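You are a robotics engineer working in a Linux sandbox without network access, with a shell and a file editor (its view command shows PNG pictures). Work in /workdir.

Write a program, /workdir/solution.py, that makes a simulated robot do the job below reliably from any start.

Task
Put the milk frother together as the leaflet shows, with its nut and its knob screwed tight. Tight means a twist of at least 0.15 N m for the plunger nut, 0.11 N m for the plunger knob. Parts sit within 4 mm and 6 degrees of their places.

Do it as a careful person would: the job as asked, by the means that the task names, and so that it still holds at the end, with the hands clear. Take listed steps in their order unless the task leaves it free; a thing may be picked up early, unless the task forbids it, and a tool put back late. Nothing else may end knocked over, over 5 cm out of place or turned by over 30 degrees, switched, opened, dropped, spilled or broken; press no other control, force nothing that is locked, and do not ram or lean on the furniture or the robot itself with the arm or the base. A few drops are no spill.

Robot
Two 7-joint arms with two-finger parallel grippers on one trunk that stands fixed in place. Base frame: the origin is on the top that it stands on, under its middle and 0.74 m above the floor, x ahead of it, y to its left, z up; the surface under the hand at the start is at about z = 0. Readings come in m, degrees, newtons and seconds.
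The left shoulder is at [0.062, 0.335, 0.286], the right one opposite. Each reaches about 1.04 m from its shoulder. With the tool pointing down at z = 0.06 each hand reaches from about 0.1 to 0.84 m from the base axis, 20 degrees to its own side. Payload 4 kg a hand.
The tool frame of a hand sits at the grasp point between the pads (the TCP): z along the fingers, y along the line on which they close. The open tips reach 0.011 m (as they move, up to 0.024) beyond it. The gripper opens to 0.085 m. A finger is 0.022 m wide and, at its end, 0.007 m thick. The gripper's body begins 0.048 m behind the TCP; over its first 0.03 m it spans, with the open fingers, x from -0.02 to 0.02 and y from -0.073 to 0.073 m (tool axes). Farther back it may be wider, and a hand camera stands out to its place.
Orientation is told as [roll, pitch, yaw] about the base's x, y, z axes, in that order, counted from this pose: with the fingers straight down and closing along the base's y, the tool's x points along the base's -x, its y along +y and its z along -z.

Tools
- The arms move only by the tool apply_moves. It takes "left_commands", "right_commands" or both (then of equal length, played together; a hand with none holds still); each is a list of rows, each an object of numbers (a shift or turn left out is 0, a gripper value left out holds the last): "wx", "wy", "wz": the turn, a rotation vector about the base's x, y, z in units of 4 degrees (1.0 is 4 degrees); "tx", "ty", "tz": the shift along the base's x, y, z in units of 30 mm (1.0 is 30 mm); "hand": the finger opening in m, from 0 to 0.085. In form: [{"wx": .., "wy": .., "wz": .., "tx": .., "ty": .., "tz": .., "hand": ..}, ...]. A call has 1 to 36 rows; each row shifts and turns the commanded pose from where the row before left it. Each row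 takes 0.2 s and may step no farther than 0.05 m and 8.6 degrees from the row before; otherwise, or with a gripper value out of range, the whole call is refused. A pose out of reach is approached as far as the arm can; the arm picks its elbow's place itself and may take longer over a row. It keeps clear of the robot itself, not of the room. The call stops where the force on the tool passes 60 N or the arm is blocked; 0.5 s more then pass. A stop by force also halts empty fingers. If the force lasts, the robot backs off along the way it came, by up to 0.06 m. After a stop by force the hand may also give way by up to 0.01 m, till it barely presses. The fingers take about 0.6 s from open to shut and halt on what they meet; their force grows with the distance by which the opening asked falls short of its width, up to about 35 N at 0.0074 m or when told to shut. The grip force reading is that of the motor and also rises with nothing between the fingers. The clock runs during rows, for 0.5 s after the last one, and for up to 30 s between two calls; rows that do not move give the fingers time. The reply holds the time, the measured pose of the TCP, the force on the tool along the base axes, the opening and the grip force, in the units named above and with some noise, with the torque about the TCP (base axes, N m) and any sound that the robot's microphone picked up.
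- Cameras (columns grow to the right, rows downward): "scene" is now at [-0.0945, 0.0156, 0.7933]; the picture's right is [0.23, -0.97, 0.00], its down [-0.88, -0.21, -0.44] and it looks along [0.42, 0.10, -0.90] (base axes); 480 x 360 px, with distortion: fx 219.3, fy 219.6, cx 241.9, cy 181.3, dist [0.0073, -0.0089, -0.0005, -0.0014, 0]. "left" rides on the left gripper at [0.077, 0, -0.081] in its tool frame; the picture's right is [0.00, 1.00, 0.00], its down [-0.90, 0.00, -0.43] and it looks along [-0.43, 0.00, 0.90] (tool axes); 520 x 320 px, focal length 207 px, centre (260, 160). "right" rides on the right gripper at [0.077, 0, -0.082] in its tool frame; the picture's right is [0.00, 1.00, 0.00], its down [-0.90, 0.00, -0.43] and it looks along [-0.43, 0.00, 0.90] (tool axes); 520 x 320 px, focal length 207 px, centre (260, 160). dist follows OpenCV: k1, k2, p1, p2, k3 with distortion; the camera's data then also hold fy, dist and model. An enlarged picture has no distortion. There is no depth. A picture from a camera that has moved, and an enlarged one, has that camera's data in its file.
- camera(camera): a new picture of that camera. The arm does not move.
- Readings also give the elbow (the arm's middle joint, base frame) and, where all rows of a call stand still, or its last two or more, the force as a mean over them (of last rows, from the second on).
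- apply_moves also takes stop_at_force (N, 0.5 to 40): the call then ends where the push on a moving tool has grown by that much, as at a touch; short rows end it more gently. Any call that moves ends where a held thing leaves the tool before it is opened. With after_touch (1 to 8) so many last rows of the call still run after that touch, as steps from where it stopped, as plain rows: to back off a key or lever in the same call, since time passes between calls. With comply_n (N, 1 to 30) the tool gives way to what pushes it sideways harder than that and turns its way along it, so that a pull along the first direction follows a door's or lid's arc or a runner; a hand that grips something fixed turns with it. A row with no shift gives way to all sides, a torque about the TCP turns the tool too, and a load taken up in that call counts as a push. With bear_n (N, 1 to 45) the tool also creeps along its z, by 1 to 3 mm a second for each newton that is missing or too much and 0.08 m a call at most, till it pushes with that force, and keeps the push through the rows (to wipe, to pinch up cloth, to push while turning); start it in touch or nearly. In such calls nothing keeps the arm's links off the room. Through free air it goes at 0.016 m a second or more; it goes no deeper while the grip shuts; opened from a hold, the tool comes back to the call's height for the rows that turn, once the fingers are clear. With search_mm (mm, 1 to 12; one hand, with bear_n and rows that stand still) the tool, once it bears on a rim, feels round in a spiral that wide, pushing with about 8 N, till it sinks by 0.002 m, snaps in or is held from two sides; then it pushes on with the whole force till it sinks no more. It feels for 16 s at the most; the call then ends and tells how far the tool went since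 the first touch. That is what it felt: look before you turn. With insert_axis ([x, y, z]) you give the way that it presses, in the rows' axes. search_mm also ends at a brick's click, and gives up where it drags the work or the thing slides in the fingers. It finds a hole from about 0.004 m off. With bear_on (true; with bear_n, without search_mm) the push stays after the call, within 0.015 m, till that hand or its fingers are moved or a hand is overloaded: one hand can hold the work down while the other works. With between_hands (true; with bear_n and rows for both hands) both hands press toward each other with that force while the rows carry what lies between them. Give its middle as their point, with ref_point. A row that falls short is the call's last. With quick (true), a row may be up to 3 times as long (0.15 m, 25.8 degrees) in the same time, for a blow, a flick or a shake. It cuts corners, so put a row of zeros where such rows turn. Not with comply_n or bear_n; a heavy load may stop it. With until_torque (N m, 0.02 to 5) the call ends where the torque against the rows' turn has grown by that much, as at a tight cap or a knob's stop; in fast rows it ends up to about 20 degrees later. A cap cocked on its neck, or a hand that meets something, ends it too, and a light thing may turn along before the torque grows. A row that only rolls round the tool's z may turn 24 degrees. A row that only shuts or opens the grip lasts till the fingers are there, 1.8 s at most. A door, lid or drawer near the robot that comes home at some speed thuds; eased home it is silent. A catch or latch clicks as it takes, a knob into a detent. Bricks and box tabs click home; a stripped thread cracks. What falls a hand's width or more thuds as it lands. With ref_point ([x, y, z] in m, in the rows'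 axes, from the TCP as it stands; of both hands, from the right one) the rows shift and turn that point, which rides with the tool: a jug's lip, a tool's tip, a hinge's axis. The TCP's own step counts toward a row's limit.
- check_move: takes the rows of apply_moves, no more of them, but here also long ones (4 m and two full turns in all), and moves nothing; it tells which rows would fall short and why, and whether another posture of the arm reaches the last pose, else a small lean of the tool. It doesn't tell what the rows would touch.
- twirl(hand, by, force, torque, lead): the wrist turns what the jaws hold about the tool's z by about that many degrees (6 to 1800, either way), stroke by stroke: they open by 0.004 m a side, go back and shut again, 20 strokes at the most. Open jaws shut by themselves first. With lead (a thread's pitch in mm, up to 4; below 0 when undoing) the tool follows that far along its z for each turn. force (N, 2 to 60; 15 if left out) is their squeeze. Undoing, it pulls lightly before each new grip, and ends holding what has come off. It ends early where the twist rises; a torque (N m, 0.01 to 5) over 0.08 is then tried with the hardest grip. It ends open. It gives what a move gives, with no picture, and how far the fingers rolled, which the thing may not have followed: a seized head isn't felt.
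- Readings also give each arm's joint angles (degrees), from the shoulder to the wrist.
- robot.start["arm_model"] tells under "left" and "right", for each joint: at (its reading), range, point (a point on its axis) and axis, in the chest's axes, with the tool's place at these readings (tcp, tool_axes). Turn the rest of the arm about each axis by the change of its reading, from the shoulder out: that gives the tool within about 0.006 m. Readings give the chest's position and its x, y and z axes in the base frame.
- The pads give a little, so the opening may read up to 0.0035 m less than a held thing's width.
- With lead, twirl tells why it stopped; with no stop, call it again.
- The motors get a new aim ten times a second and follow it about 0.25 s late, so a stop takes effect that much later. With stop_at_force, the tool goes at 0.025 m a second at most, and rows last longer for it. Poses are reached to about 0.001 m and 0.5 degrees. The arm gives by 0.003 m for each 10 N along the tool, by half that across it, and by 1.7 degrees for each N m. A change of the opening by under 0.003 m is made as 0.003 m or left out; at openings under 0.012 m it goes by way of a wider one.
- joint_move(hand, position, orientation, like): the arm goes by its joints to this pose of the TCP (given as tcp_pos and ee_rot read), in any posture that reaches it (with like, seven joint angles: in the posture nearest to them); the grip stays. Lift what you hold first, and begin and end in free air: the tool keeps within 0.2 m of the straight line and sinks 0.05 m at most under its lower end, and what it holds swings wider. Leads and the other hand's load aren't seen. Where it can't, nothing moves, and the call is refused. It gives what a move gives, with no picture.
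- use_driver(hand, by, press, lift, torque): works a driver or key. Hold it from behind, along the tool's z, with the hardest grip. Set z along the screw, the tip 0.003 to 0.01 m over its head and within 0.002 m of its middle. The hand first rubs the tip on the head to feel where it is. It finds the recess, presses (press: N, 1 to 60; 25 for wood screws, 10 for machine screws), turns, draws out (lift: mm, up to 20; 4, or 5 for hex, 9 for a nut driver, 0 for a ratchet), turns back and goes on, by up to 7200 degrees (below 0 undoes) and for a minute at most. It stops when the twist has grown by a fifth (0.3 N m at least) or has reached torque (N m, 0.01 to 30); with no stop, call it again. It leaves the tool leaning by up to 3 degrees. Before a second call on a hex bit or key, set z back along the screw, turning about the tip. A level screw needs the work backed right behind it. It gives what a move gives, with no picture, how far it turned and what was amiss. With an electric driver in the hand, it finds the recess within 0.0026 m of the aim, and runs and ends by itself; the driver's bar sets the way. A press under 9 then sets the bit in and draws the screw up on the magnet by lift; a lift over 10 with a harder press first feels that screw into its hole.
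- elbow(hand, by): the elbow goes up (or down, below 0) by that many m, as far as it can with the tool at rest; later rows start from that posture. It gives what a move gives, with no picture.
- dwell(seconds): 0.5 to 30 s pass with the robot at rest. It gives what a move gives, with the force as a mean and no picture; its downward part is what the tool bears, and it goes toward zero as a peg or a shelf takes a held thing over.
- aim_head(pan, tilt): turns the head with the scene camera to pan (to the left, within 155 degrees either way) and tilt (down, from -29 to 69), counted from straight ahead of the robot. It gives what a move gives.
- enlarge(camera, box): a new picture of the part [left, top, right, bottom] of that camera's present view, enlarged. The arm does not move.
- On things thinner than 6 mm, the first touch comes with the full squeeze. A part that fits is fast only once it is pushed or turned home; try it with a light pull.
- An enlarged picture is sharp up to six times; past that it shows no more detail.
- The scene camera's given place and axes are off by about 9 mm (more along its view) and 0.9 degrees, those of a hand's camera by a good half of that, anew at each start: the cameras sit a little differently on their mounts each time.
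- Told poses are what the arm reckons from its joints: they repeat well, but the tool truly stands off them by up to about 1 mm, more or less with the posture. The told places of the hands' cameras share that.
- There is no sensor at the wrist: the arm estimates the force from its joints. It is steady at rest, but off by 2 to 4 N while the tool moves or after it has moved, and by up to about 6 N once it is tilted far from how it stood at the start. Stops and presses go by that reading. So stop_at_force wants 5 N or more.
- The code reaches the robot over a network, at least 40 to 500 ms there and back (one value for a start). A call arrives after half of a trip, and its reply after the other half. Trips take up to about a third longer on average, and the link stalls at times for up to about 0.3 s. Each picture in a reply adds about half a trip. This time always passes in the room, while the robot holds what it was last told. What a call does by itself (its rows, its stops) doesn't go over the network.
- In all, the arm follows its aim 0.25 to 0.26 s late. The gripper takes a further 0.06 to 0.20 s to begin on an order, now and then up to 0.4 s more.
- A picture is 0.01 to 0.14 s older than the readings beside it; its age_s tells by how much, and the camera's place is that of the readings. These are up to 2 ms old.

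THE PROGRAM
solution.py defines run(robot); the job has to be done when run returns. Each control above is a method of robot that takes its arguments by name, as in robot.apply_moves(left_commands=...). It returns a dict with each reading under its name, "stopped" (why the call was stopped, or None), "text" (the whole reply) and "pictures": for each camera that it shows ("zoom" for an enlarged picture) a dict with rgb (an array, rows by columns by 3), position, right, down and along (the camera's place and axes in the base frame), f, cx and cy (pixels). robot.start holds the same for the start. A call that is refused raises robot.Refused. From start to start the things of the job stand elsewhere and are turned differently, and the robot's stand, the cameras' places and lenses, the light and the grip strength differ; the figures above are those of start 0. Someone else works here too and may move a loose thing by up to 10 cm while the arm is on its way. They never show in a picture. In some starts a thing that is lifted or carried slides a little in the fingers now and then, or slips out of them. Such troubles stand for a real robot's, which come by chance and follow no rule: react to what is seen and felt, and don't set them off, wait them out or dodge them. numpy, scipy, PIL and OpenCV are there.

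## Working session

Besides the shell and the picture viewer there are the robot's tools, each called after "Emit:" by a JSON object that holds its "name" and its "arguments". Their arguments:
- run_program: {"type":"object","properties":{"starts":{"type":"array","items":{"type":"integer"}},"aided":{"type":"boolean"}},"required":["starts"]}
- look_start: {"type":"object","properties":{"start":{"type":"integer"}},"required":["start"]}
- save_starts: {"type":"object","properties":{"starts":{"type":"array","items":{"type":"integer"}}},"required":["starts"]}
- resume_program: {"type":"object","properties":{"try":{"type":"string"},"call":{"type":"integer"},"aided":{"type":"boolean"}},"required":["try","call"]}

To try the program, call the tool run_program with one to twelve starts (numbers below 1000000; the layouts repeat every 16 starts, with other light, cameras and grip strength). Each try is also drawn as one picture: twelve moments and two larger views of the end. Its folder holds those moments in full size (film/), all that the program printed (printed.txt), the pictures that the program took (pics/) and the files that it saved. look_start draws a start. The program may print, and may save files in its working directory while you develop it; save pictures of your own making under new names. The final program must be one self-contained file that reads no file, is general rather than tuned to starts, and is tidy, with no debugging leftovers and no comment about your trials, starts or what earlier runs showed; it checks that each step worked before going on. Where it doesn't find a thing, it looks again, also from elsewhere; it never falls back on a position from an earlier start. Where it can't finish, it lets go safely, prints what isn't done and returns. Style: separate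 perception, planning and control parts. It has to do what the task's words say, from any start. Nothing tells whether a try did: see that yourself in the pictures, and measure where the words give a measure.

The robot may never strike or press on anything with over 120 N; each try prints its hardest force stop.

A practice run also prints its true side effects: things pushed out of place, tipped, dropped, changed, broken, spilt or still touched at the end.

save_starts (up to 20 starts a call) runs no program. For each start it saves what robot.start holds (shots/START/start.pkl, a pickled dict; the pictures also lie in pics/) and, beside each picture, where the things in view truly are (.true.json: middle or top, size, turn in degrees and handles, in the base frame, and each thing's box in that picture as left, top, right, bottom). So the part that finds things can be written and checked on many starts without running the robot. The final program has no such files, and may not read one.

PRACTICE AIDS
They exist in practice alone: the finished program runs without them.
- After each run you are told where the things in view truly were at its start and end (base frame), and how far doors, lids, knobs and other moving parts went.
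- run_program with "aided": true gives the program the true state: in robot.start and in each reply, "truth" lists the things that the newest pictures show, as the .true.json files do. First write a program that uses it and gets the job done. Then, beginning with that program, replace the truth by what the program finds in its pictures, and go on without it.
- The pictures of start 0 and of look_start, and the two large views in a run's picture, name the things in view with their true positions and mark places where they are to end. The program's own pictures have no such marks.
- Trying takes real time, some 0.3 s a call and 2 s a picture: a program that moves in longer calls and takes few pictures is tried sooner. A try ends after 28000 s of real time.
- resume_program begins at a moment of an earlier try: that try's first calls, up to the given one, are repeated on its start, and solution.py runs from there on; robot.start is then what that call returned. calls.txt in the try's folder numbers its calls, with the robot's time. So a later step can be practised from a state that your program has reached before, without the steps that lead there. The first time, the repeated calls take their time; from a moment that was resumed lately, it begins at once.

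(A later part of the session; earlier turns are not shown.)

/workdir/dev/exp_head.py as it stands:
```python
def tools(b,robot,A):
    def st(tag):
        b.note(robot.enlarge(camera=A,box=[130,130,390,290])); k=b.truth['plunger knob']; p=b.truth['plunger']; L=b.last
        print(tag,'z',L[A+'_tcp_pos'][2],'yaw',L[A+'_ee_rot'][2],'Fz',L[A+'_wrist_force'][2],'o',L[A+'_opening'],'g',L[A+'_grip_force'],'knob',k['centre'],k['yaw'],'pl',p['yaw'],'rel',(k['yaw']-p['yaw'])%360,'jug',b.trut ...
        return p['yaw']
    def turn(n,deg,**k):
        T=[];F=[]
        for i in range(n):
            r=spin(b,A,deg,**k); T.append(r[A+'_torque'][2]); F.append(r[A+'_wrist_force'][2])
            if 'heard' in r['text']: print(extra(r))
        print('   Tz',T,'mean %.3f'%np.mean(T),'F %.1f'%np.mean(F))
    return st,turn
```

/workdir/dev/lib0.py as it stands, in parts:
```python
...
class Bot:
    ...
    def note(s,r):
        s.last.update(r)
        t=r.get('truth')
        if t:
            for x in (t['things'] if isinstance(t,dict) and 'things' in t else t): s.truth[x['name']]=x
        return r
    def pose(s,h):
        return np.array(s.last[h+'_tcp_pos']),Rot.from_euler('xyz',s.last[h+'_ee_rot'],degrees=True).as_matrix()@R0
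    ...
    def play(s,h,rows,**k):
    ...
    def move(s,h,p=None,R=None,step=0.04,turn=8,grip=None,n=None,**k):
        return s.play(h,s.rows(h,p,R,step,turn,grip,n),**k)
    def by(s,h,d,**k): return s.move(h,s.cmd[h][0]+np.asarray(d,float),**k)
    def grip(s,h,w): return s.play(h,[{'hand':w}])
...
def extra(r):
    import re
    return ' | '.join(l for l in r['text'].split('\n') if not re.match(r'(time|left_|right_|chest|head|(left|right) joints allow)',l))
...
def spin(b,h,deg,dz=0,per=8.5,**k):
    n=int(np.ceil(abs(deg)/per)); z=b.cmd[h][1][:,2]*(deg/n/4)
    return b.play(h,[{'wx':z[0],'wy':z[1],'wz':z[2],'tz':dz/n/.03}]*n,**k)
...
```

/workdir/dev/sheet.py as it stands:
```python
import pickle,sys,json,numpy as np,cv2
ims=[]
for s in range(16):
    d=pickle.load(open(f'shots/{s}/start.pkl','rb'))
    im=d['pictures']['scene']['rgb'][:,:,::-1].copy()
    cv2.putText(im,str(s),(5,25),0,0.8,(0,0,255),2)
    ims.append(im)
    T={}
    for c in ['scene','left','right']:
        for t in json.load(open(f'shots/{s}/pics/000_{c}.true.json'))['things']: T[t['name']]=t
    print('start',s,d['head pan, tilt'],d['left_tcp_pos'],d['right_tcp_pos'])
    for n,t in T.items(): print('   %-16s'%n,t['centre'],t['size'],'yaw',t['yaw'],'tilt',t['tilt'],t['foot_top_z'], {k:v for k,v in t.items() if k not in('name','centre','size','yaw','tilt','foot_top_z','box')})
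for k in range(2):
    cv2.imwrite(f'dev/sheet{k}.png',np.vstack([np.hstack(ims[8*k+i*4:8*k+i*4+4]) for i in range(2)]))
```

```bash
cd /workdir; python dev/sheet.py; cat dev/ortho.py; cat dev/mont.py
```

```text
start 0 [13.4, 64.1] [0.418, 0.4322, 0.3726] [0.3703, 0.0646, 0.3163]
   frother jug      [0.329, 0.206, 0.063] [0.078, 0.116, 0.105] yaw -135.0 tilt 0 [0.01, 0.115] {}
   plunger          [0.379, 0.293, 0.085] [0.066, 0.066, 0.15] yaw 24.0 tilt 0 [0.01, 0.16] {}
   coarse sieve     [0.483, 0.313, 0.016] [0.068, 0.068, 0.011] yaw -135.0 tilt 0 [0.01, 0.021] {}
   fine sieve       [0.393, 0.421, 0.016] [0.068, 0.068, 0.011] yaw -129.0 tilt 0 [0.01, 0.021] {}
   sieve spacer     [0.528, 0.252, 0.008] [0.018, 0.018, 0.011] yaw -124.0 tilt 90 [-0.003, 0.02] {}
   frother lid      [0.182, 0.036, 0.024] [0.082, 0.082, 0.027] yaw 24.0 tilt 0 [0.01, 0.037] {}
   plunger nut      [0.411, 0.156, 0.013] [0.026, 0.026, 0.014] yaw -89.0 tilt 36 [-0.003, 0.03] {}
   plunger knob     [0.078, 0.059, 0.013] [0.03, 0.03, 0.026] yaw -72.0 tilt 0 [0.0, 0.026] {}
   frother leaflet  [0.523, 0.076, 0.133] [0.42, 0.193, 0.265] yaw -134.0 tilt 0 [0.0, 0.265] {}
   green board      [0.315, 0.219, 0.005] [0.46, 0.21, 0.01] yaw -135.0 tilt 0 [0.0, 0.01] {}
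start 1 [-4.6, 61.5] [0.4047, 0.219, 0.3503] [0.4352, -0.1491, 0.3325]
   frother jug      [0.237, 0.028, 0.063] [0.078, 0.116, 0.105] yaw -90.0 tilt 0 [0.01, 0.115] {}
   plunger          [0.27, 0.123, 0.085] [0.066, 0.066, 0.15] yaw -90.0 tilt 0 [0.01, 0.16] {}
   coarse sieve     [0.27, 0.213, 0.016] [0.068, 0.068, 0.011] yaw -90.0 tilt 0 [0.01, 0.021] {}
   fine sieve       [0.216, 0.343, 0.006] [0.068, 0.068, 0.011] yaw -129.0 tilt 0 [0.0, 0.011] {}
   sieve spacer     [0.352, 0.042, 0.006] [0.018, 0.018, 0.011] yaw 83.0 tilt 0 [0.0, 0.011] {}
   frother lid      [0.289, -0.207, 0.023] [0.082, 0.082, 0.027] yaw -51.0 tilt 18 [-0.008, 0.053] {}
   plunger nut      [0.153, -0.113, 0.017] [0.026, 0.026, 0.014] yaw -35.0 tilt 0 [0.01, 0.024] {}
   plunger knob     [0.186, -0.258, 0.013] [0.03, 0.03, 0.026] yaw -11.0 tilt 0 [0.0, 0.026] {}
   frother leaflet  [0.502, 0.059, 0.133] [0.42, 0.193, 0.265] yaw -93.0 tilt 0 [0.0, 0.265] {}
   green board      [0.218, 0.028, 0.005] [0.46, 0.21, 0.01] yaw -90.0 tilt 0 [0.0, 0.01] {}
start 2 [26.1, 67.8] [0.4349, 0.4496, 0.3372] [0.3759, 0.0218, 0.3124]
   frother jug      [0.304, 0.152, 0.063] [0.078, 0.116, 0.105] yaw -150.0 tilt 0 [0.01, 0.115] {}
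   plunger          [0.416, 0.194, 0.085] [0.066, 0.066, 0.15] yaw 49.0 tilt 0 [0.01, 0.16] {}
   coarse sieve     [0.483, 0.243, 0.016] [0.068, 0.068, 0.011] yaw -135.0 tilt 0 [0.01, 0.021] {}
   fine sieve       [0.42, 0.373, 0.015] [0.068, 0.068, 0.011] yaw 53.0 tilt 17 [-0.001, 0.031] {}
   sieve spacer     [0.346, 0.228, 0.016] [0.018, 0.018, 0.011] yaw -67.0 tilt 0 [0.01, 0.021] {}
   frother lid      [0.2, -0.033, 0.024] [0.082, 0.082, 0.027] yaw 63.0 tilt 0 [0.01, 0.037] {}
   plunger nut      [0.378, 0.272, 0.017] [0.026, 0.026, 0.014] yaw -89.0 tilt 0 [0.01, 0.024] {}
   plunger knob     [0.115, 0.058, 0.023] [0.03, 0.03, 0.026] yaw -8.0 tilt 0 [0.01, 0.036] {}
   frother leaflet  [0.511, -0.008, 0.133] [0.42, 0.193, 0.265] yaw -136.0 tilt 0 [0.0, 0.265] {}
   green board      [0.315, 0.148, 0.005] [0.46, 0.21, 0.01] yaw -135.0 tilt 0 [0.0, 0.01] {}
start 3 [4.5, 63.2] [0.3935, 0.4804, 0.3202] [0.3748, 0.0351, 0.2672]
   frother jug      [0.308, 0.12, 0.063] [0.078, 0.116, 0.105] yaw 43.0 tilt 0 [0.01, 0.115] {}
   plunger          [0.406, 0.19, 0.085] [0.066, 0.066, 0.15] yaw -132.0 tilt 0 [0.01, 0.16] {}
   coarse sieve     [0.465, 0.257, 0.016] [0.068, 0.068, 0.011] yaw -132.0 tilt 0 [0.01, 0.021] {}
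   fine sieve       [0.165, 0.107, 0.016] [0.068, 0.068, 0.011] yaw -105.0 tilt 0 [0.01, 0.021] {}
   sieve spacer     [0.341, 0.215, 0.016] [0.018, 0.018, 0.011] yaw -146.0 tilt 0 [0.01, 0.021] {}
   frother lid      [0.176, -0.063, 0.02] [0.082, 0.082, 0.027] yaw 15.0 tilt 12 [-0.005, 0.046] {}
   plunger nut      [0.225, 0.171, 0.017] [0.026, 0.026, 0.014] yaw -79.0 tilt 0 [0.01, 0.024] {}
   plunger knob     [0.248, 0.051, 0.023] [0.03, 0.03, 0.026] yaw 113.0 tilt 0 [0.01, 0.036] {}
   frother leaflet  [0.509, 0.004, 0.133] [0.42, 0.193, 0.265] yaw -131.0 tilt 0 [0.0, 0.265] {}
   green board      [0.304, 0.153, 0.005] [0.46, 0.21, 0.01] yaw -132.0 tilt 0 [0.0, 0.01] {}
start 4 [27.2, 62.0] [0.4775, 0.4869, 0.3226] [0.3758, -0.0013, 0.3385]
   frother jug      [0.329, 0.135, 0.063] [0.078, 0.116, 0.105] yaw -135.0 tilt 0 [0.01, 0.115] {}
   plunger          [0.419, 0.179, 0.085] [0.066, 0.066, 0.15] yaw -135.0 tilt 0 [0.01, 0.16] {}
   coarse sieve     [0.483, 0.243, 0.016] [0.068, 0.068, 0.011] yaw -135.0 tilt 0 [0.01, 0.021] {}
   fine sieve       [0.437, 0.322, 0.016] [0.068, 0.068, 0.011] yaw 56.0 tilt 0 [0.01, 0.021] {}
   sieve spacer     [0.365, 0.294, 0.016] [0.018, 0.018, 0.011] yaw 131.0 tilt 0 [0.01, 0.021] {}
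   frother lid      [0.275, 0.032, 0.024] [0.082, 0.082, 0.027] yaw -101.0 tilt 0 [0.01, 0.037] {}
   plunger nut      [0.24, -0.062, 0.017] [0.026, 0.026, 0.014] yaw -123.0 tilt 0 [0.01, 0.024] {}
   plunger knob     [0.137, -0.082, 0.013] [0.03, 0.03, 0.026] yaw 140.0 tilt 0 [0.0, 0.026] {}
   frother leaflet  [0.514, -0.048, 0.133] [0.42, 0.193, 0.265] yaw -141.0 tilt 0 [0.0, 0.265] {}
   green board      [0.315, 0.148, 0.005] [0.46, 0.21, 0.01] yaw -135.0 tilt 0 [0.0, 0.01] {}
start 5 [14.4, 56.5] [0.3924, 0.2407, 0.3789] [0.4504, -0.0914, 0.3115]
   frother jug      [0.329, 0.135, 0.063] [0.078, 0.116, 0.105] yaw -135.0 tilt 0 [0.01, 0.115] {}
   plunger          [0.419, 0.179, 0.085] [0.066, 0.066, 0.15] yaw -135.0 tilt 0 [0.01, 0.16] {}
   coarse sieve     [0.494, 0.228, 0.016] [0.068, 0.068, 0.011] yaw -38.0 tilt 0 [0.01, 0.021] {}
   fine sieve       [0.441, 0.334, 0.016] [0.068, 0.068, 0.011] yaw 14.0 tilt 0 [0.01, 0.021] {}
   sieve spacer     [0.158, -0.087, 0.006] [0.018, 0.018, 0.011] yaw 65.0 tilt 0 [0.0, 0.011] {}
   frother lid      [0.284, 0.047, 0.024] [0.082, 0.082, 0.027] yaw 132.0 tilt 0 [0.01, 0.037] {}
   plunger nut      [0.196, -0.056, 0.017] [0.026, 0.026, 0.014] yaw 93.0 tilt 0 [0.01, 0.024] {}
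   plunger knob     [0.221, -0.007, 0.023] [0.03, 0.03, 0.026] yaw -142.0 tilt 0 [0.01, 0.036] {}
   frother leaflet  [0.507, -0.033, 0.133] [0.42, 0.193, 0.265] yaw -142.0 tilt 0 [0.0, 0.265] {}
   green board      [0.315, 0.148, 0.005] [0.46, 0.21, 0.01] yaw -135.0 tilt 0 [0.0, 0.01] {}
start 6 [21.8, 62.9] [0.4073, 0.5298, 0.3065] [0.3737, 0.0354, 0.3061]
   frother jug      [0.271, 0.176, 0.063] [0.078, 0.116, 0.105] yaw -77.0 tilt 0 [0.01, 0.115] {}
   plunger          [0.32, 0.273, 0.085] [0.066, 0.066, 0.15] yaw -90.0 tilt 0 [0.01, 0.16] {}
   coarse sieve     [0.354, 0.382, 0.016] [0.068, 0.068, 0.011] yaw 93.0 tilt 0 [0.01, 0.021] {}
   fine sieve       [0.185, 0.39, 0.016] [0.068, 0.068, 0.011] yaw -14.0 tilt 0 [0.01, 0.021] {}
   frother lid      [0.316, 0.043, 0.024] [0.082, 0.082, 0.027] yaw -90.0 tilt 0 [0.01, 0.037] {}
   plunger nut      [0.241, 0.009, 0.017] [0.026, 0.026, 0.014] yaw -153.0 tilt 0 [0.01, 0.024] {}
   plunger knob     [0.194, -0.094, 0.013] [0.03, 0.03, 0.026] yaw -97.0 tilt 0 [0.0, 0.026] {}
   frother leaflet  [0.515, 0.189, 0.133] [0.42, 0.193, 0.265] yaw -91.0 tilt 0 [0.0, 0.265] {}
   green board      [0.268, 0.178, 0.005] [0.46, 0.21, 0.01] yaw -90.0 tilt 0 [0.0, 0.01] {}
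start 7 [17.8, 63.7] [0.4374, 0.3232, 0.3735] [0.3762, -0.0068, 0.3811]
   frother jug      [0.223, 0.015, 0.063] [0.078, 0.116, 0.105] yaw -70.0 tilt 0 [0.01, 0.115] {}
   plunger          [0.27, 0.123, 0.085] [0.066, 0.066, 0.15] yaw -90.0 tilt 0 [0.01, 0.16] {}
   coarse sieve     [0.27, 0.213, 0.016] [0.068, 0.068, 0.011] yaw -90.0 tilt 0 [0.01, 0.021] {}
   fine sieve       [0.151, 0.26, 0.015] [0.068, 0.068, 0.011] yaw 77.0 tilt 18 [-0.002, 0.033] {}
   sieve spacer     [0.134, 0.172, 0.016] [0.018, 0.018, 0.011] yaw -17.0 tilt 0 [0.01, 0.021] {}
   frother lid      [0.252, -0.185, 0.024] [0.082, 0.082, 0.027] yaw 34.0 tilt 0 [0.01, 0.037] {}
   plunger nut      [0.198, -0.075, 0.017] [0.026, 0.026, 0.014] yaw 85.0 tilt 0 [0.01, 0.024] {}
   plunger knob     [0.134, -0.169, 0.023] [0.03, 0.03, 0.026] yaw 83.0 tilt 0 [0.01, 0.036] {}
   frother leaflet  [0.486, 0.051, 0.133] [0.42, 0.193, 0.265] yaw -87.0 tilt 0 [0.0, 0.265] {}
   green board      [0.218, 0.028, 0.005] [0.46, 0.21, 0.01] yaw -90.0 tilt 0 [0.0, 0.01] {}
start 8 [9.3, 65.8] [0.4083, 0.3589, 0.3579] [0.3699, -0.0682, 0.3759]
   frother jug      [0.329, 0.135, 0.063] [0.078, 0.116, 0.105] yaw -135.0 tilt 0 [0.01, 0.115] {}
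   plunger          [0.419, 0.179, 0.085] [0.066, 0.066, 0.15] yaw -135.0 tilt 0 [0.01, 0.16] {}
   coarse sieve     [0.483, 0.243, 0.016] [0.068, 0.068, 0.011] yaw -135.0 tilt 0 [0.01, 0.021] {}
   fine sieve       [0.373, 0.331, 0.016] [0.068, 0.068, 0.011] yaw -163.0 tilt 0 [0.01, 0.021] {}
   sieve spacer     [0.158, 0.006, 0.016] [0.018, 0.018, 0.011] yaw -11.0 tilt 0 [0.01, 0.021] {}
   frother lid      [0.281, -0.007, 0.024] [0.082, 0.082, 0.027] yaw 137.0 tilt 0 [0.01, 0.037] {}
   plunger nut      [0.142, -0.092, 0.007] [0.026, 0.026, 0.014] yaw 25.0 tilt 0 [0.0, 0.014] {}
   plunger knob     [0.219, -0.128, 0.013] [0.03, 0.03, 0.026] yaw 50.0 tilt 0 [0.0, 0.026] {}
   frother leaflet  [0.502, -0.015, 0.133] [0.42, 0.193, 0.265] yaw -137.0 tilt 0 [0.0, 0.265] {}
   green board      [0.315, 0.148, 0.005] [0.46, 0.21, 0.01] yaw -135.0 tilt 0 [0.0, 0.01] {}
start 9 [22.7, 54.7] [0.3624, 0.2833, 0.3883] [0.3727, -0.0526, 0.3509]
   frother jug      [0.324, 0.115, 0.063] [0.078, 0.116, 0.105] yaw -133.0 tilt 0 [0.01, 0.115] {}
   plunger          [0.409, 0.17, 0.085] [0.066, 0.066, 0.15] yaw -9.0 tilt 0 [0.01, 0.16] {}
   coarse sieve     [0.617, 0.272, 0.006] [0.068, 0.068, 0.011] yaw -42.0 tilt 0 [0.0, 0.011] {}
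   fine sieve       [0.482, 0.329, 0.012] [0.068, 0.068, 0.011] yaw -118.0 tilt 12 [-0.002, 0.026] {}
   sieve spacer     [0.302, -0.029, 0.006] [0.018, 0.018, 0.011] yaw -42.0 tilt 0 [0.0, 0.011] {}
   frother lid      [0.254, 0.019, 0.024] [0.082, 0.082, 0.027] yaw -135.0 tilt 0 [0.01, 0.037] {}
   plunger nut      [0.167, -0.056, 0.013] [0.026, 0.026, 0.014] yaw 132.0 tilt 90 [-0.003, 0.029] {}
   plunger knob     [0.216, 0.162, 0.023] [0.03, 0.03, 0.026] yaw 20.0 tilt 0 [0.01, 0.036] {}
   frother leaflet  [0.505, -0.006, 0.133] [0.42, 0.193, 0.265] yaw -135.0 tilt 0 [0.0, 0.265] {}
   green board      [0.315, 0.148, 0.005] [0.46, 0.21, 0.01] yaw -135.0 tilt 0 [0.0, 0.01] {}
start 10 [37.6, 62.0] [0.3735, 0.4892, 0.3799] [0.3715, 0.0621, 0.2673]
   frother jug      [0.303, 0.175, 0.063] [0.078, 0.116, 0.105] yaw 85.0 tilt 0 [0.01, 0.115] {}
   plunger          [0.419, 0.25, 0.085] [0.066, 0.066, 0.15] yaw -135.0 tilt 0 [0.01, 0.16] {}
   coarse sieve     [0.483, 0.313, 0.016] [0.068, 0.068, 0.011] yaw -135.0 tilt 0 [0.01, 0.021] {}
   fine sieve       [0.409, 0.387, 0.016] [0.068, 0.068, 0.011] yaw -135.0 tilt 0 [0.01, 0.021] {}
   sieve spacer     [0.578, 0.41, 0.006] [0.018, 0.018, 0.011] yaw -152.0 tilt 0 [0.0, 0.011] {}
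   frother lid      [0.178, 0.013, 0.021] [0.082, 0.082, 0.027] yaw 38.0 tilt 14 [-0.003, 0.045] {}
   plunger nut      [0.077, 0.062, 0.007] [0.026, 0.026, 0.014] yaw 102.0 tilt 0 [0.0, 0.014] {}
   plunger knob     [0.129, 0.124, 0.023] [0.03, 0.03, 0.026] yaw 31.0 tilt 0 [0.01, 0.036] {}
   frother leaflet  [0.536, 0.042, 0.133] [0.42, 0.193, 0.265] yaw -131.0 tilt 0 [0.0, 0.265] {}
   green board      [0.315, 0.219, 0.005] [0.46, 0.21, 0.01] yaw -135.0 tilt 0 [0.0, 0.01] {}
start 11 [19.2, 65.4] [0.3473, 0.5226, 0.3833] [0.3761, 0.0058, 0.328]
   frother jug      [0.259, 0.206, 0.063] [0.078, 0.116, 0.105] yaw 23.0 tilt 0 [0.01, 0.115] {}
   plunger          [0.32, 0.323, 0.085] [0.066, 0.066, 0.15] yaw -90.0 tilt 0 [0.01, 0.16] {}
   coarse sieve     [0.32, 0.413, 0.016] [0.068, 0.068, 0.011] yaw -90.0 tilt 0 [0.01, 0.021] {}
   fine sieve       [0.211, 0.384, 0.016] [0.068, 0.068, 0.011] yaw -177.0 tilt 0 [0.01, 0.021] {}
   sieve spacer     [0.39, 0.404, 0.006] [0.018, 0.018, 0.011] yaw 21.0 tilt 0 [0.0, 0.011] {}
   frother lid      [0.328, 0.046, 0.024] [0.082, 0.082, 0.027] yaw 167.0 tilt 0 [0.01, 0.037] {}
   plunger nut      [0.237, -0.01, 0.013] [0.026, 0.026, 0.014] yaw -91.0 tilt 35 [0.0, 0.026] {}
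   plunger knob     [0.211, 0.06, 0.023] [0.03, 0.03, 0.026] yaw 9.0 tilt 0 [0.01, 0.036] {}
   frother leaflet  [0.533, 0.264, 0.133] [0.42, 0.193, 0.265] yaw -86.0 tilt 0 [0.0, 0.265] {}
   green board      [0.268, 0.228, 0.005] [0.46, 0.21, 0.01] yaw -90.0 tilt 0 [0.0, 0.01] {}
start 12 [9.4, 62.2] [0.4322, 0.4719, 0.3666] [0.3762, -0.0033, 0.3246]
   frother jug      [0.336, 0.129, 0.063] [0.078, 0.116, 0.105] yaw -135.0 tilt 0 [0.01, 0.115] {}
   plunger          [0.419, 0.179, 0.085] [0.066, 0.066, 0.15] yaw -135.0 tilt 0 [0.01, 0.16] {}
   coarse sieve     [0.483, 0.243, 0.016] [0.068, 0.068, 0.011] yaw -135.0 tilt 0 [0.01, 0.021] {}
   fine sieve       [0.433, 0.367, 0.014] [0.068, 0.068, 0.011] yaw -16.0 tilt 14 [-0.003, 0.031] {}
   sieve spacer     [0.205, 0.098, 0.016] [0.018, 0.018, 0.011] yaw -158.0 tilt 0 [0.01, 0.021] {}
   frother lid      [0.275, 0.011, 0.024] [0.082, 0.082, 0.027] yaw 30.0 tilt 0 [0.01, 0.037] {}
   plunger nut      [0.294, 0.236, 0.017] [0.026, 0.026, 0.014] yaw -144.0 tilt 0 [0.01, 0.024] {}
   plunger knob     [0.134, -0.095, 0.013] [0.03, 0.03, 0.026] yaw -11.0 tilt 0 [0.0, 0.026] {}
   frother leaflet  [0.513, 0.003, 0.133] [0.42, 0.193, 0.265] yaw -134.0 tilt 0 [0.0, 0.265] {}
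   green board      [0.315, 0.148, 0.005] [0.46, 0.21, 0.01] yaw -135.0 tilt 0 [0.0, 0.01] {}
start 13 [13.8, 61.0] [0.4596, 0.5326, 0.3572] [0.3691, 0.0712, 0.288]
   frother jug      [0.287, 0.178, 0.063] [0.078, 0.116, 0.105] yaw -90.0 tilt 0 [0.01, 0.115] {}
   plunger          [0.32, 0.273, 0.085] [0.066, 0.066, 0.15] yaw -90.0 tilt 0 [0.01, 0.16] {}
   coarse sieve     [0.35, 0.365, 0.016] [0.068, 0.068, 0.011] yaw -59.0 tilt 0 [0.01, 0.021] {}
   fine sieve       [0.22, 0.334, 0.016] [0.068, 0.068, 0.011] yaw 180.0 tilt 0 [0.01, 0.021] {}
   sieve spacer     [0.189, 0.269, 0.016] [0.018, 0.018, 0.011] yaw 141.0 tilt 0 [0.01, 0.021] {}
   frother lid      [0.296, 0.066, 0.024] [0.082, 0.082, 0.027] yaw -73.0 tilt 0 [0.01, 0.037] {}
   plunger nut      [0.222, -0.017, 0.017] [0.026, 0.026, 0.014] yaw 88.0 tilt 0 [0.01, 0.024] {}
   plunger knob     [0.433, 0.071, 0.014] [0.03, 0.03, 0.026] yaw 48.0 tilt 136 [-0.008, 0.036] {}
   frother leaflet  [0.532, 0.197, 0.133] [0.42, 0.193, 0.265] yaw -85.0 tilt 0 [0.0, 0.265] {}
   green board      [0.268, 0.178, 0.005] [0.46, 0.21, 0.01] yaw -90.0 tilt 0 [0.0, 0.01] {}
start 14 [12.5, 60.7] [0.4154, 0.4691, 0.3831] [0.3759, 0.0196, 0.3639]
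   frother jug      [0.32, 0.142, 0.063] [0.078, 0.116, 0.105] yaw 169.0 tilt 0 [0.01, 0.115] {}
   plunger          [0.425, 0.258, 0.085] [0.066, 0.066, 0.15] yaw -35.0 tilt 0 [0.01, 0.16] {}
   coarse sieve     [0.488, 0.368, 0.006] [0.068, 0.068, 0.011] yaw -140.0 tilt 0 [0.0, 0.011] {}
   fine sieve       [0.336, 0.289, 0.016] [0.068, 0.068, 0.011] yaw 71.0 tilt 0 [0.01, 0.021] {}
   sieve spacer     [0.15, -0.018, 0.016] [0.018, 0.018, 0.011] yaw -168.0 tilt 0 [0.01, 0.021] {}
   frother lid      [0.244, 0.015, 0.024] [0.082, 0.082, 0.027] yaw -126.0 tilt 0 [0.01, 0.037] {}
   plunger nut      [0.212, -0.067, 0.017] [0.026, 0.026, 0.014] yaw -168.0 tilt 0 [0.01, 0.024] {}
   plunger knob     [0.156, 0.04, 0.023] [0.03, 0.03, 0.026] yaw 50.0 tilt 0 [0.01, 0.036] {}
   frother leaflet  [0.515, -0.016, 0.133] [0.42, 0.193, 0.265] yaw -143.0 tilt 0 [0.0, 0.265] {}
   green board      [0.284, 0.153, 0.005] [0.46, 0.21, 0.01] yaw -126.0 tilt 0 [0.0, 0.01] {}
start 15 [11.2, 59.8] [0.3726, 0.4553, 0.3349] [0.3727, 0.0533, 0.3136]
   frother jug      [0.329, 0.135, 0.063] [0.078, 0.116, 0.105] yaw -135.0 tilt 0 [0.01, 0.115] {}
   plunger          [0.419, 0.179, 0.085] [0.066, 0.066, 0.15] yaw -135.0 tilt 0 [0.01, 0.16] {}
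   coarse sieve     [0.483, 0.243, 0.016] [0.068, 0.068, 0.011] yaw -135.0 tilt 0 [0.01, 0.021] {}
   fine sieve       [0.453, 0.346, 0.014] [0.068, 0.068, 0.011] yaw 124.0 tilt 15 [-0.002, 0.029] {}
   sieve spacer     [0.288, 0.217, 0.016] [0.018, 0.018, 0.011] yaw 2.0 tilt 0 [0.01, 0.021] {}
   frother lid      [0.237, -0.033, 0.024] [0.082, 0.082, 0.027] yaw 41.0 tilt 0 [0.01, 0.037] {}
   plunger nut      [0.214, 0.069, 0.017] [0.026, 0.026, 0.014] yaw 26.0 tilt 0 [0.01, 0.024] {}
   plunger knob     [0.296, 0.042, 0.023] [0.03, 0.03, 0.026] yaw -83.0 tilt 0 [0.01, 0.036] {}
   frother leaflet  [0.498, -0.013, 0.133] [0.42, 0.193, 0.265] yaw -132.0 tilt 0 [0.0, 0.265] {}
   green board      [0.315, 0.148, 0.005] [0.46, 0.21, 0.01] yaw -135.0 tilt 0 [0.0, 0.01] {}
import pickle,json,numpy as np,cv2
def ortho(p,org,U,V,ur,vr,res=0.004,z=0):
    u=np.arange(*ur,res); v=np.arange(*vr,res)
    uu,vv=np.meshgrid(u[::-1],v[::-1])
    P=org+uu[...,None]*U+vv[...,None]*V; P[...,2]=z
    q=(P-p['position'])@np.c_[p['right'],p['down'],p['along']]
    x=q[...,0]/q[...,2]; y=q[...,1]/q[...,2]; r2=x*x+y*y
    k1,k2,p1,p2,k3=p['dist']; s=1+k1*r2+k2*r2*r2
    xd=x*s+2*p1*x*y+p2*(r2+2*x*x); yd=y*s+p1*(r2+2*y*y)+2*p2*x*y
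    return cv2.remap(p['rgb'][:,:,::-1],(p['f']*xd+p['cx']).astype('f4'),(p['fy']*yd+p['cy']).astype('f4'),1)
ims=[]
for s in [1,7,6,11,0,10,4,14]:
    d=pickle.load(open(f'shots/{s}/start.pkl','rb'))
    T={t['name']:t for t in json.load(open(f'shots/{s}/pics/000_scene.true.json'))['things']}
    B=T['green board']; a=np.radians(B['yaw'])
    U=-np.array([np.cos(a),np.sin(a),0]); V=np.array([U[1],-U[0],0])
    im=ortho(d['pictures']['scene'],np.array(B['centre']),U,V,(-1.0,0.8),(-0.6,0.6))
    for u in np.arange(-1,.8,.1): cv2.line(im,(int((0.8-u)/.004),0),(int((0.8-u)/.004),300 if abs(u)<1e-6 else 8),(0,0,255))
    for v in np.arange(-.6,.6,.1): cv2.line(im,(0,int((0.6-v)/.004)),(450 if abs(v)<1e-6 else 8,int((0.6-v)/.004)),(0,0,255))
    cv2.putText(im,str(s),(15,35),0,0.8,(0,0,255),2); ims.append(im[:300,:450])
cv2.imwrite('dev/m.png',np.vstack([np.hstack(ims[:4]),np.hstack(ims[4:])]))
import sys,cv2,numpy as np
out=sys.argv[1]; n=int(sys.argv[2]); fs=sys.argv[3:]
ims=[cv2.imread(f) for f in fs]
h=max(i.shape[0] for i in ims); w=max(i.shape[1] for i in ims)
P=[]
for f,i in zip(fs,ims):
    c=np.zeros((h,w,3),np.uint8); c[:i.shape[0],:i.shape[1]]=i
    cv2.putText(c,f.split('/')[-1][:-4],(3,14),0,0.45,(0,255,255),1); P.append(c)
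while len(P)%n: P.append(np.zeros((h,w,3),np.uint8))
cv2.imwrite(out,np.vstack([np.hstack(P[i:i+n]) for i in range(0,len(P),n)]))
```

View /workdir/start0/pics/000_scene.png

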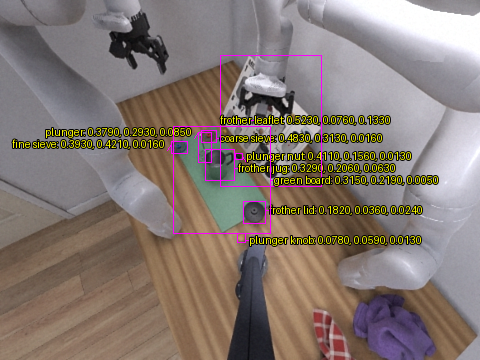

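View /workdir/dev/m.png

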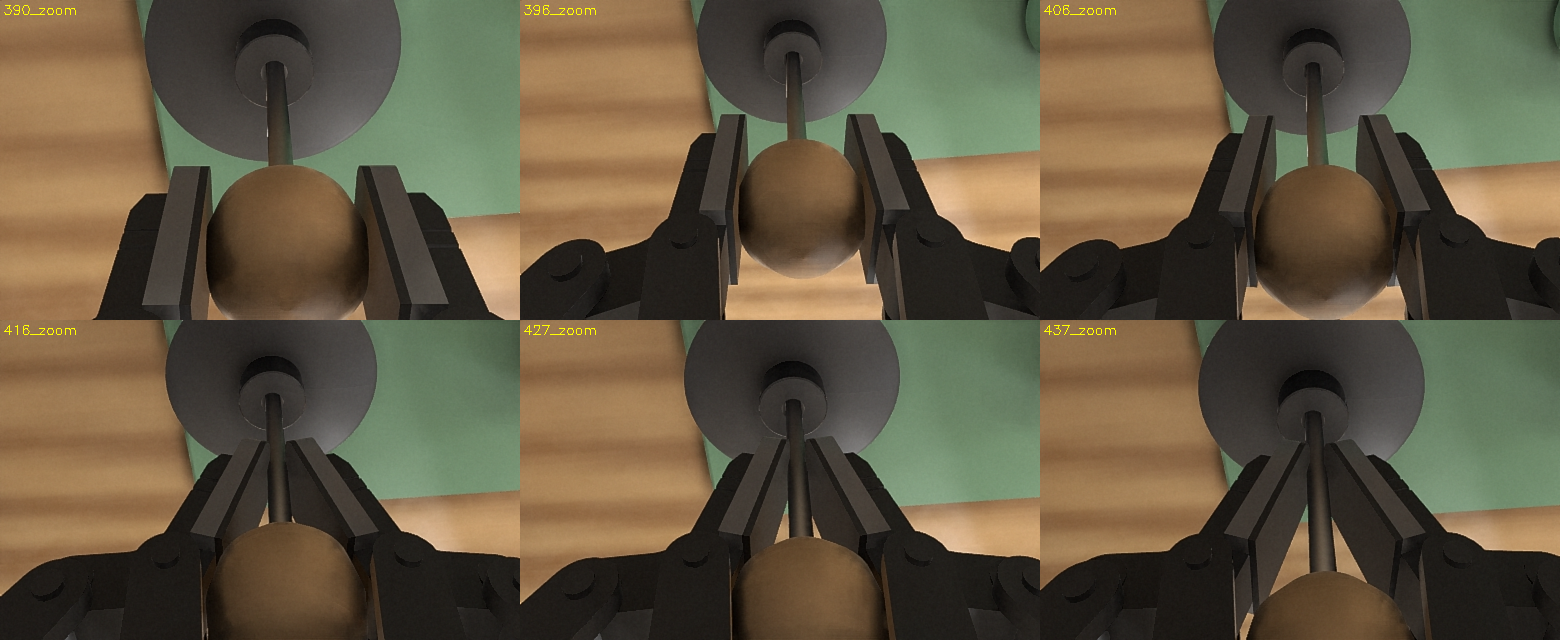

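```bash
cd /workdir; ls runs/003_start1/pics runs/016_start4 runs/016_start4/film; tail -60 solution.py | grep -n "def run" -A60; cat runs/016_start4/printed.txt | cut -c1-250
```

```text
runs/003_start1/pics:
000_left.json
000_left.png
000_right.json
000_right.png
000_scene.json
000_scene.png
002_zoom.json
002_zoom.png
003_zoom.json
003_zoom.png
004_zoom.json
004_zoom.png
005_zoom.json
005_zoom.png
006_zoom.json
006_zoom.png
007_zoom.json
007_zoom.png
008_zoom.json
008_zoom.png

runs/016_start4:
calls.txt
film
film.png
pics
printed.txt
solution.py

runs/016_start4/film:
00_449s.png
01_473s.png
02_473s.png
03_500s.png
04_527s.png
05_555s.png
06_555s.png
07_584s.png
08_616s.png
09_649s.png
10_649s.png
11_678s.png
47:def run(robot):
48-    b=Bot(robot); A,B='left','right'; b.note(robot.dwell(seconds=.5)); b.cmd={h:b.pose(h) for h in(A,B)}
49-    st,turn=tools(b,robot,A); S=np.array([.4503,.26,0]); zc=.164
50-    for d in (.02,.032,.038,.044,.052):
51-        b.grip(A,.045); b.move(A,S+[0,0,zc-d+.024]); b.grip(A,0); st('depth %.3f'%d); F=[]
52-        for i in range(6):
53-            r=b.play(A,[{'tz':-.002/.03},{}]); F.append((r[A+'_wrist_force'][2],r[A+'_tcp_pos'][2],r[A+'_opening']))
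54-        print('   ',F)
55-    y=st('')
56-    for i in range(8):
57-        b.grip(A,.04); b.move(A,S+[0,0,zc+.008-.0008*i]); spin(b,A,-150-b.last[A+'_joint angles'][6]); b.grip(A,0)
58-        spin(b,A,300,dz=-.002); y2=st('stroke')
59-        if abs((y2-y+180)%360-180)>30: break
60-        y=y2
depth 0.020 z 0.1632 yaw 129.9 Fz 1.1 o 0.0293 g 24.3 knob [0.45, 0.26, 0.166] 91.0 pl 129.0 rel 322.0 jug -136.0 q7 39.2
    [(5.4, 0.1632, 0.0293), (9.8, 0.1632, 0.0293), (12.9, 0.163, 0.0293), (12.7, 0.1609, 0.0293), (12.0, 0.1586, 0.0293), (11.6, 0.1564, 0.03)]
depth 0.032 z 0.1548 yaw 129.8 Fz 2.8 o 0.03 g 21.9 knob [0.45, 0.26, 0.166] 91.0 pl 129.0 rel 322.0 jug -136.0 q7 39.1
    [(7.2, 0.1518, 0.0308), (2.2, 0.1472, 0.0284), (4.5, 0.1468, 0.0293), (3.6, 0.1438, 0.0288), (5.6, 0.1436, 0.0288), (3.6, 0.1403, 0.0239)]
depth 0.038 z 0.1441 yaw 130.1 Fz 1.7 o 0.028 g 14.8 knob [0.451, 0.261, 0.167] 108.0 pl 146.0 rel 322.0 jug -136.0 q7 38.7
    [(1.1, 0.1427, 0.028), (3.6, 0.1427, 0.028), (4.6, 0.1402, 0.0239), (9.5, 0.1401, 0.0239), (13.8, 0.1401, 0.0239), (17.4, 0.1399, 0.0239)]
depth 0.044 z 0.1388 yaw 130.1 Fz 2.6 o 0.0244 g 16.3 knob [0.45, 0.261, 0.166] 108.0 pl 146.0 rel 322.0 jug -136.0 q7 38.6
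    [(6.9, 0.1388, 0.0244), (11.2, 0.1388, 0.0244), (15.5, 0.1388, 0.0244), (19.7, 0.1389, 0.0244), (23.0, 0.1388, 0.0244), (27.3, 0.1387, 0.0244)]
depth 0.052 z 0.1309 yaw 130.1 Fz 0.9 o 0.0312 g 14.3 knob [0.45, 0.261, 0.166] 107.0 pl 146.0 rel 321.0 jug -136.0 q7 38.6
    [(5.2, 0.1309, 0.0312), (9.7, 0.1309, 0.0312), (14.1, 0.1308, 0.0312), (18.3, 0.1308, 0.0312), (22.2, 0.1309, 0.0312), (25.7, 0.1308, 0.0312)]
 z 0.1308 yaw 130.1 Fz 25.7 o 0.0312 g 14.1 knob [0.451, 0.261, 0.166] 107.0 pl 146.0 rel 321.0 jug -136.0 q7 38.8
stroke z 0.166 yaw 18.7 Fz 8.7 o 0.0295 g 23.8 knob [0.45, 0.261, 0.165] 168.0 pl 116.0 rel 52.0 jug -136.0 q7 135.7
stroke z 0.1637 yaw 4.2 Fz 8.3 o 0.0293 g 23.4 knob [0.45, 0.261, 0.164] -132.0 pl 84.0 rel 144.0 jug -136.0 q7 146.8
```

```bash
cd /workdir; python dev/mont.py dev/m.png 3 runs/003_start1/pics/00[2-7]_zoom.png; sed -n 225,245p runs/015_start4/calls.txt | cut -c1-150; sed -n 330,345p runs/016_start4/calls.txt | cut -c1-150; tail -5 runs/016_start4/calls.txt | cut -c1-150; cat runs/015_start4/printed.txt | cut -c1-220; sed -n '/^def run/,$p' runs/015_start4/solution.py
```

```text
225 429.5 s apply_moves
226 430.8 s apply_moves
227 431.0 s enlarge
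228 433.4 s apply_moves
229 435.6 s apply_moves
230 436.5 s apply_moves
231 438.3 s apply_moves
232 441.2 s apply_moves
233 441.4 s enlarge
234 444.4 s apply_moves
235 448.7 s apply_moves
236 448.9 s camera
237 450.3 s dwell
238 451.2 s apply_moves
239 452.1 s apply_moves
240 453.0 s apply_moves
241 454.0 s apply_moves
242 454.9 s apply_moves
243 455.8 s apply_moves
244 456.7 s apply_moves
245 457.6 s apply_moves
330 573.9 s apply_moves
331 574.8 s apply_moves
332 575.1 s enlarge
333 576.5 s apply_moves
334 577.4 s apply_moves
335 578.4 s apply_moves
336 579.5 s apply_moves
337 580.4 s apply_moves
338 581.3 s apply_moves
339 582.2 s apply_moves
340 582.5 s enlarge
341 583.8 s dwell
342 586.0 s apply_moves
343 587.1 s apply_moves
344 588.4 s apply_moves
345 588.6 s enlarge
400 660.8 s apply_moves
401 668.4 s apply_moves
402 669.7 s apply_moves
403 677.6 s apply_moves
404 677.9 s enlarge
   Tz [0.06, 0.0, 0.03, 0.04, -0.01] mean 0.024 F 0.7
   Tz [0.13, 0.07, 0.09, 0.05, 0.05] mean 0.078 F -0.7
STOPPED stopped in row 10 (left hand): the force on the tool changed by as much as was asked; the commanded pose now lies on the row's line, as far along as the tool got
touch z 0.1856 yaw -100.1 Fz 1.5 knob [0.317, 0.149, 0.172] -112.0 pl -160.0 rel 48.0 jug -135.0 q7 -100.3
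stroke z 0.1843 yaw -0.6 Fz 5.0 knob [0.317, 0.149, 0.171] -13.0 pl -174.0 rel 161.0 jug -135.0 q7 145.6
stroke z 0.1816 yaw -2.0 Fz 3.6 knob [0.317, 0.149, 0.171] 46.0 pl 171.0 rel 235.0 jug -135.0 q7 144.2
regrip z 0.1805 yaw -61.9 Fz 1.2 knob [0.317, 0.148, 0.171] 46.0 pl 171.0 rel 235.0 jug -135.0 q7 -142.4
   Tz [-0.03, 0.03, 0.12, 0.04, 0.15, -0.04] mean 0.045 F 5.8
press z 0.1802 yaw -97.6 Fz 6.7 knob [0.317, 0.148, 0.17] 10.0 pl 168.0 rel 202.0 jug -135.0 q7 -108.2
   Tz [0.06, 0.11, -0.01, -0.06, -0.01, 0.0] mean 0.015 F 7.7
press z 0.1799 yaw -133.7 Fz 7.1 knob [0.317, 0.148, 0.17] -26.0 pl 168.0 rel 166.0 jug -136.0 q7 -73.9
   Tz [0.01, -0.04, -0.04, 0.07, 0.07, 0.04] mean 0.018 F 10.5
press z 0.1788 yaw -169.8 Fz 7.3 knob [0.317, 0.148, 0.17] -62.0 pl 167.0 rel 131.0 jug -136.0 q7 -40.2
   Tz [0.06, 0.2, 0.07, 0.11, 0.09, 0.1] mean 0.105 F 11.4
press z 0.1766 yaw 154.1 Fz 9.6 knob [0.317, 0.148, 0.17] -98.0 pl 167.0 rel 95.0 jug -136.0 q7 -5.6
   Tz [0.08, 0.06, -0.07, -0.04, 0.05] mean 0.016 F -0.4
STOPPED stopped in row 7 (left hand): the force on the tool changed by as much as was asked; the commanded pose now lies on the row's line, as far along as the tool got
board z 0.1787 yaw -86.2 Fz -1.6 knob [0.451, 0.26, 0.166] -128.0 pl 137.0 rel 95.0 jug -136.0 q7 -88.7
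   Tz [-0.05, 0.06, 0.01, 0.09, 0.02, -0.14] mean -0.002 F 4.7
press z 0.1785 yaw -121.8 Fz 4.6 knob [0.45, 0.26, 0.166] -164.0 pl 129.0 rel 67.0 jug -136.0 q7 -57.1
   Tz [0.01, 0.07, 0.07, 0.06, -0.01, -0.12] mean 0.013 F 8.6
press z 0.1784 yaw -157.9 Fz 8.5 knob [0.45, 0.26, 0.166] 160.0 pl 129.0 rel 31.0 jug -136.0 q7 -25.0
   Tz [0.01, 0.04, 0.09, -0.06, -0.09, -0.07] mean -0.013 F 10.4
press z 0.1774 yaw 165.9 Fz 9.5 knob [0.45, 0.26, 0.166] 125.0 pl 129.0 rel 356.0 jug -136.0 q7 7.1
   Tz [0.09, 0.02, -0.06, 0.06, 0.03, 0.03] mean 0.028 F 11.4
press z 0.1757 yaw 129.9 Fz 10.0 knob [0.45, 0.26, 0.166] 91.0 pl 129.0 rel 322.0 jug -136.0 q7 39.1
def run(robot):
    b=Bot(robot); A,B='left','right'; b.note(robot.dwell(seconds=.5)); b.cmd={h:b.pose(h) for h in(A,B)}
    J=np.array([.316,.149,0])
    def st(tag):
        b.note(robot.enlarge(camera=A,box=[170,130,350,240])); k=b.truth['plunger knob']; p=b.truth['plunger']; L=b.last
        print(tag,'z',L[A+'_tcp_pos'][2],'yaw',L[A+'_ee_rot'][2],'Fz',L[A+'_wrist_force'][2],'knob',k['centre'],k['yaw'],'pl',p['yaw'],'rel',(k['yaw']-p['yaw'])%360,'jug',b.truth['frother jug']['yaw'],'q7',L[A+'_joint angles'][6])
        return p['yaw']
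    def turn(n,deg,**k):
        T=[];F=[]
        for i in range(n):
            r=spin(b,A,deg,**k); T.append(r[A+'_torque'][2]); F.append(r[A+'_wrist_force'][2])
            if 'heard' in r['text']: print(extra(r))
        print('   Tz',T,'mean %.3f'%np.mean(T),'F %.1f'%np.mean(F))
    turn(5,6); turn(5,-6)
    b.move(A,J+[0,0,.2]); b.move(A,J+[0,0,.17],step=.002,stop_at_force=6); y=st('touch')
    for i in range(12):
        spin(b,A,160-b.last[A+'_joint angles'][6],bear_n=5); y2=st('stroke')
        if abs(y2-y)>25 and i: break
        y=y2; b.grip(A,.04); spin(b,A,-300); b.grip(A,0)
    b.grip(A,.04); spin(b,A,-300); b.grip(A,0); st('regrip')
    for i in range(4):
        b.play(A,[{'tz':-.002/.03},{},{}]); turn(6,6); st('press')
    b.grip(A,.04); b.by(A,[0,0,.008]); spin(b,A,-150); b.move(A,J+[0,0,b.truth['plunger knob']['centre'][2]+.014]); b.grip(A,0)
    S=np.array([.45,.26,0]); z=b.pose(A)[0][2]
    b.move(A,J+[0,0,z+.125],step=.02); b.move(A,S+[0,0,z+.125],step=.03); b.move(A,S+[0,0,z+.005],step=.02); turn(5,6)
    b.move(A,S+[0,0,z-.02],step=.002,stop_at_force=6); st('board')
    for i in range(4):
        b.play(A,[{'tz':-.002/.03},{},{}]); turn(6,6); st('press')
```

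View /workdir/dev/m.png

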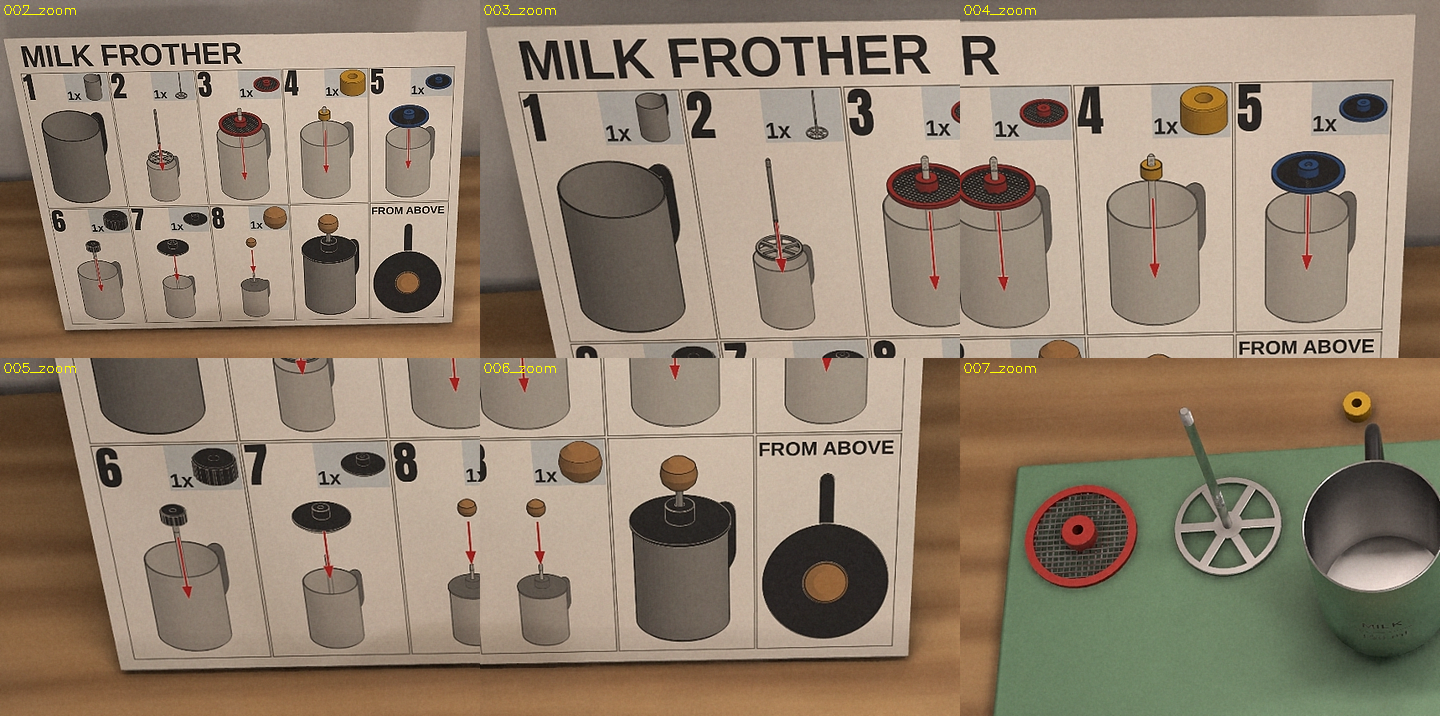

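```bash
cd /workdir; cat dev/exp_head.py - <<'EOF' | dev/x.sh
def tq(b,robot,A,n=8,sec=.5):
    T=[b.note(robot.dwell(seconds=sec))[A+'_torque'][2] for _ in range(n)]
    return np.mean(T),np.std(T)
def run(robot):
    b=Bot(robot); A,B='left','right'; b.note(robot.dwell(seconds=.5)); b.cmd={h:b.pose(h) for h in(A,B)}
    st,turn=tools(b,robot,A); S=np.array([.4503,.26,0]); zc=.164
    print('dwell .5',tq(b,robot,A,6,.5),'dwell 3',tq(b,robot,A,6,3))
    print(b.last['text'])
    y=st('')
    for i in range(6):
        b.grip(A,.04); b.move(A,S+[0,0,zc+.006-.0008*i]); spin(b,A,-150-b.last[A+'_joint angles'][6]); b.grip(A,0)
        spin(b,A,300,dz=-.002); y2=st('stroke')
        if abs((y2-y+180)%360-180)>45: break
        y=y2
    b.grip(A,.04); b.move(A,S+[0,0,zc+.006]); spin(b,A,-150-b.last[A+'_joint angles'][6]); spin(b,A,10); print('free',tq(b,robot,A,20)); b.grip(A,0)
    spin(b,A,10); st('no press'); print(tq(b,robot,A,20))
    b.by(A,[0,0,-.003]); spin(b,A,20,per=4); st('press'); print(tq(b,robot,A,20))
    zc=b.truth['plunger knob']['centre'][2]-.002
    b.grip(A,.04); b.move(A,S+[0,0,zc+.024+.008]); b.grip(A,.02); st('wedge')
    for i in range(5):
        b.play(A,[{'tz':-.002/.03},{}]); spin(b,A,20,per=4); st('wedge'); print(tq(b,robot,A,20),extra(b.last))
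EOF
```

```text
(no output)
```

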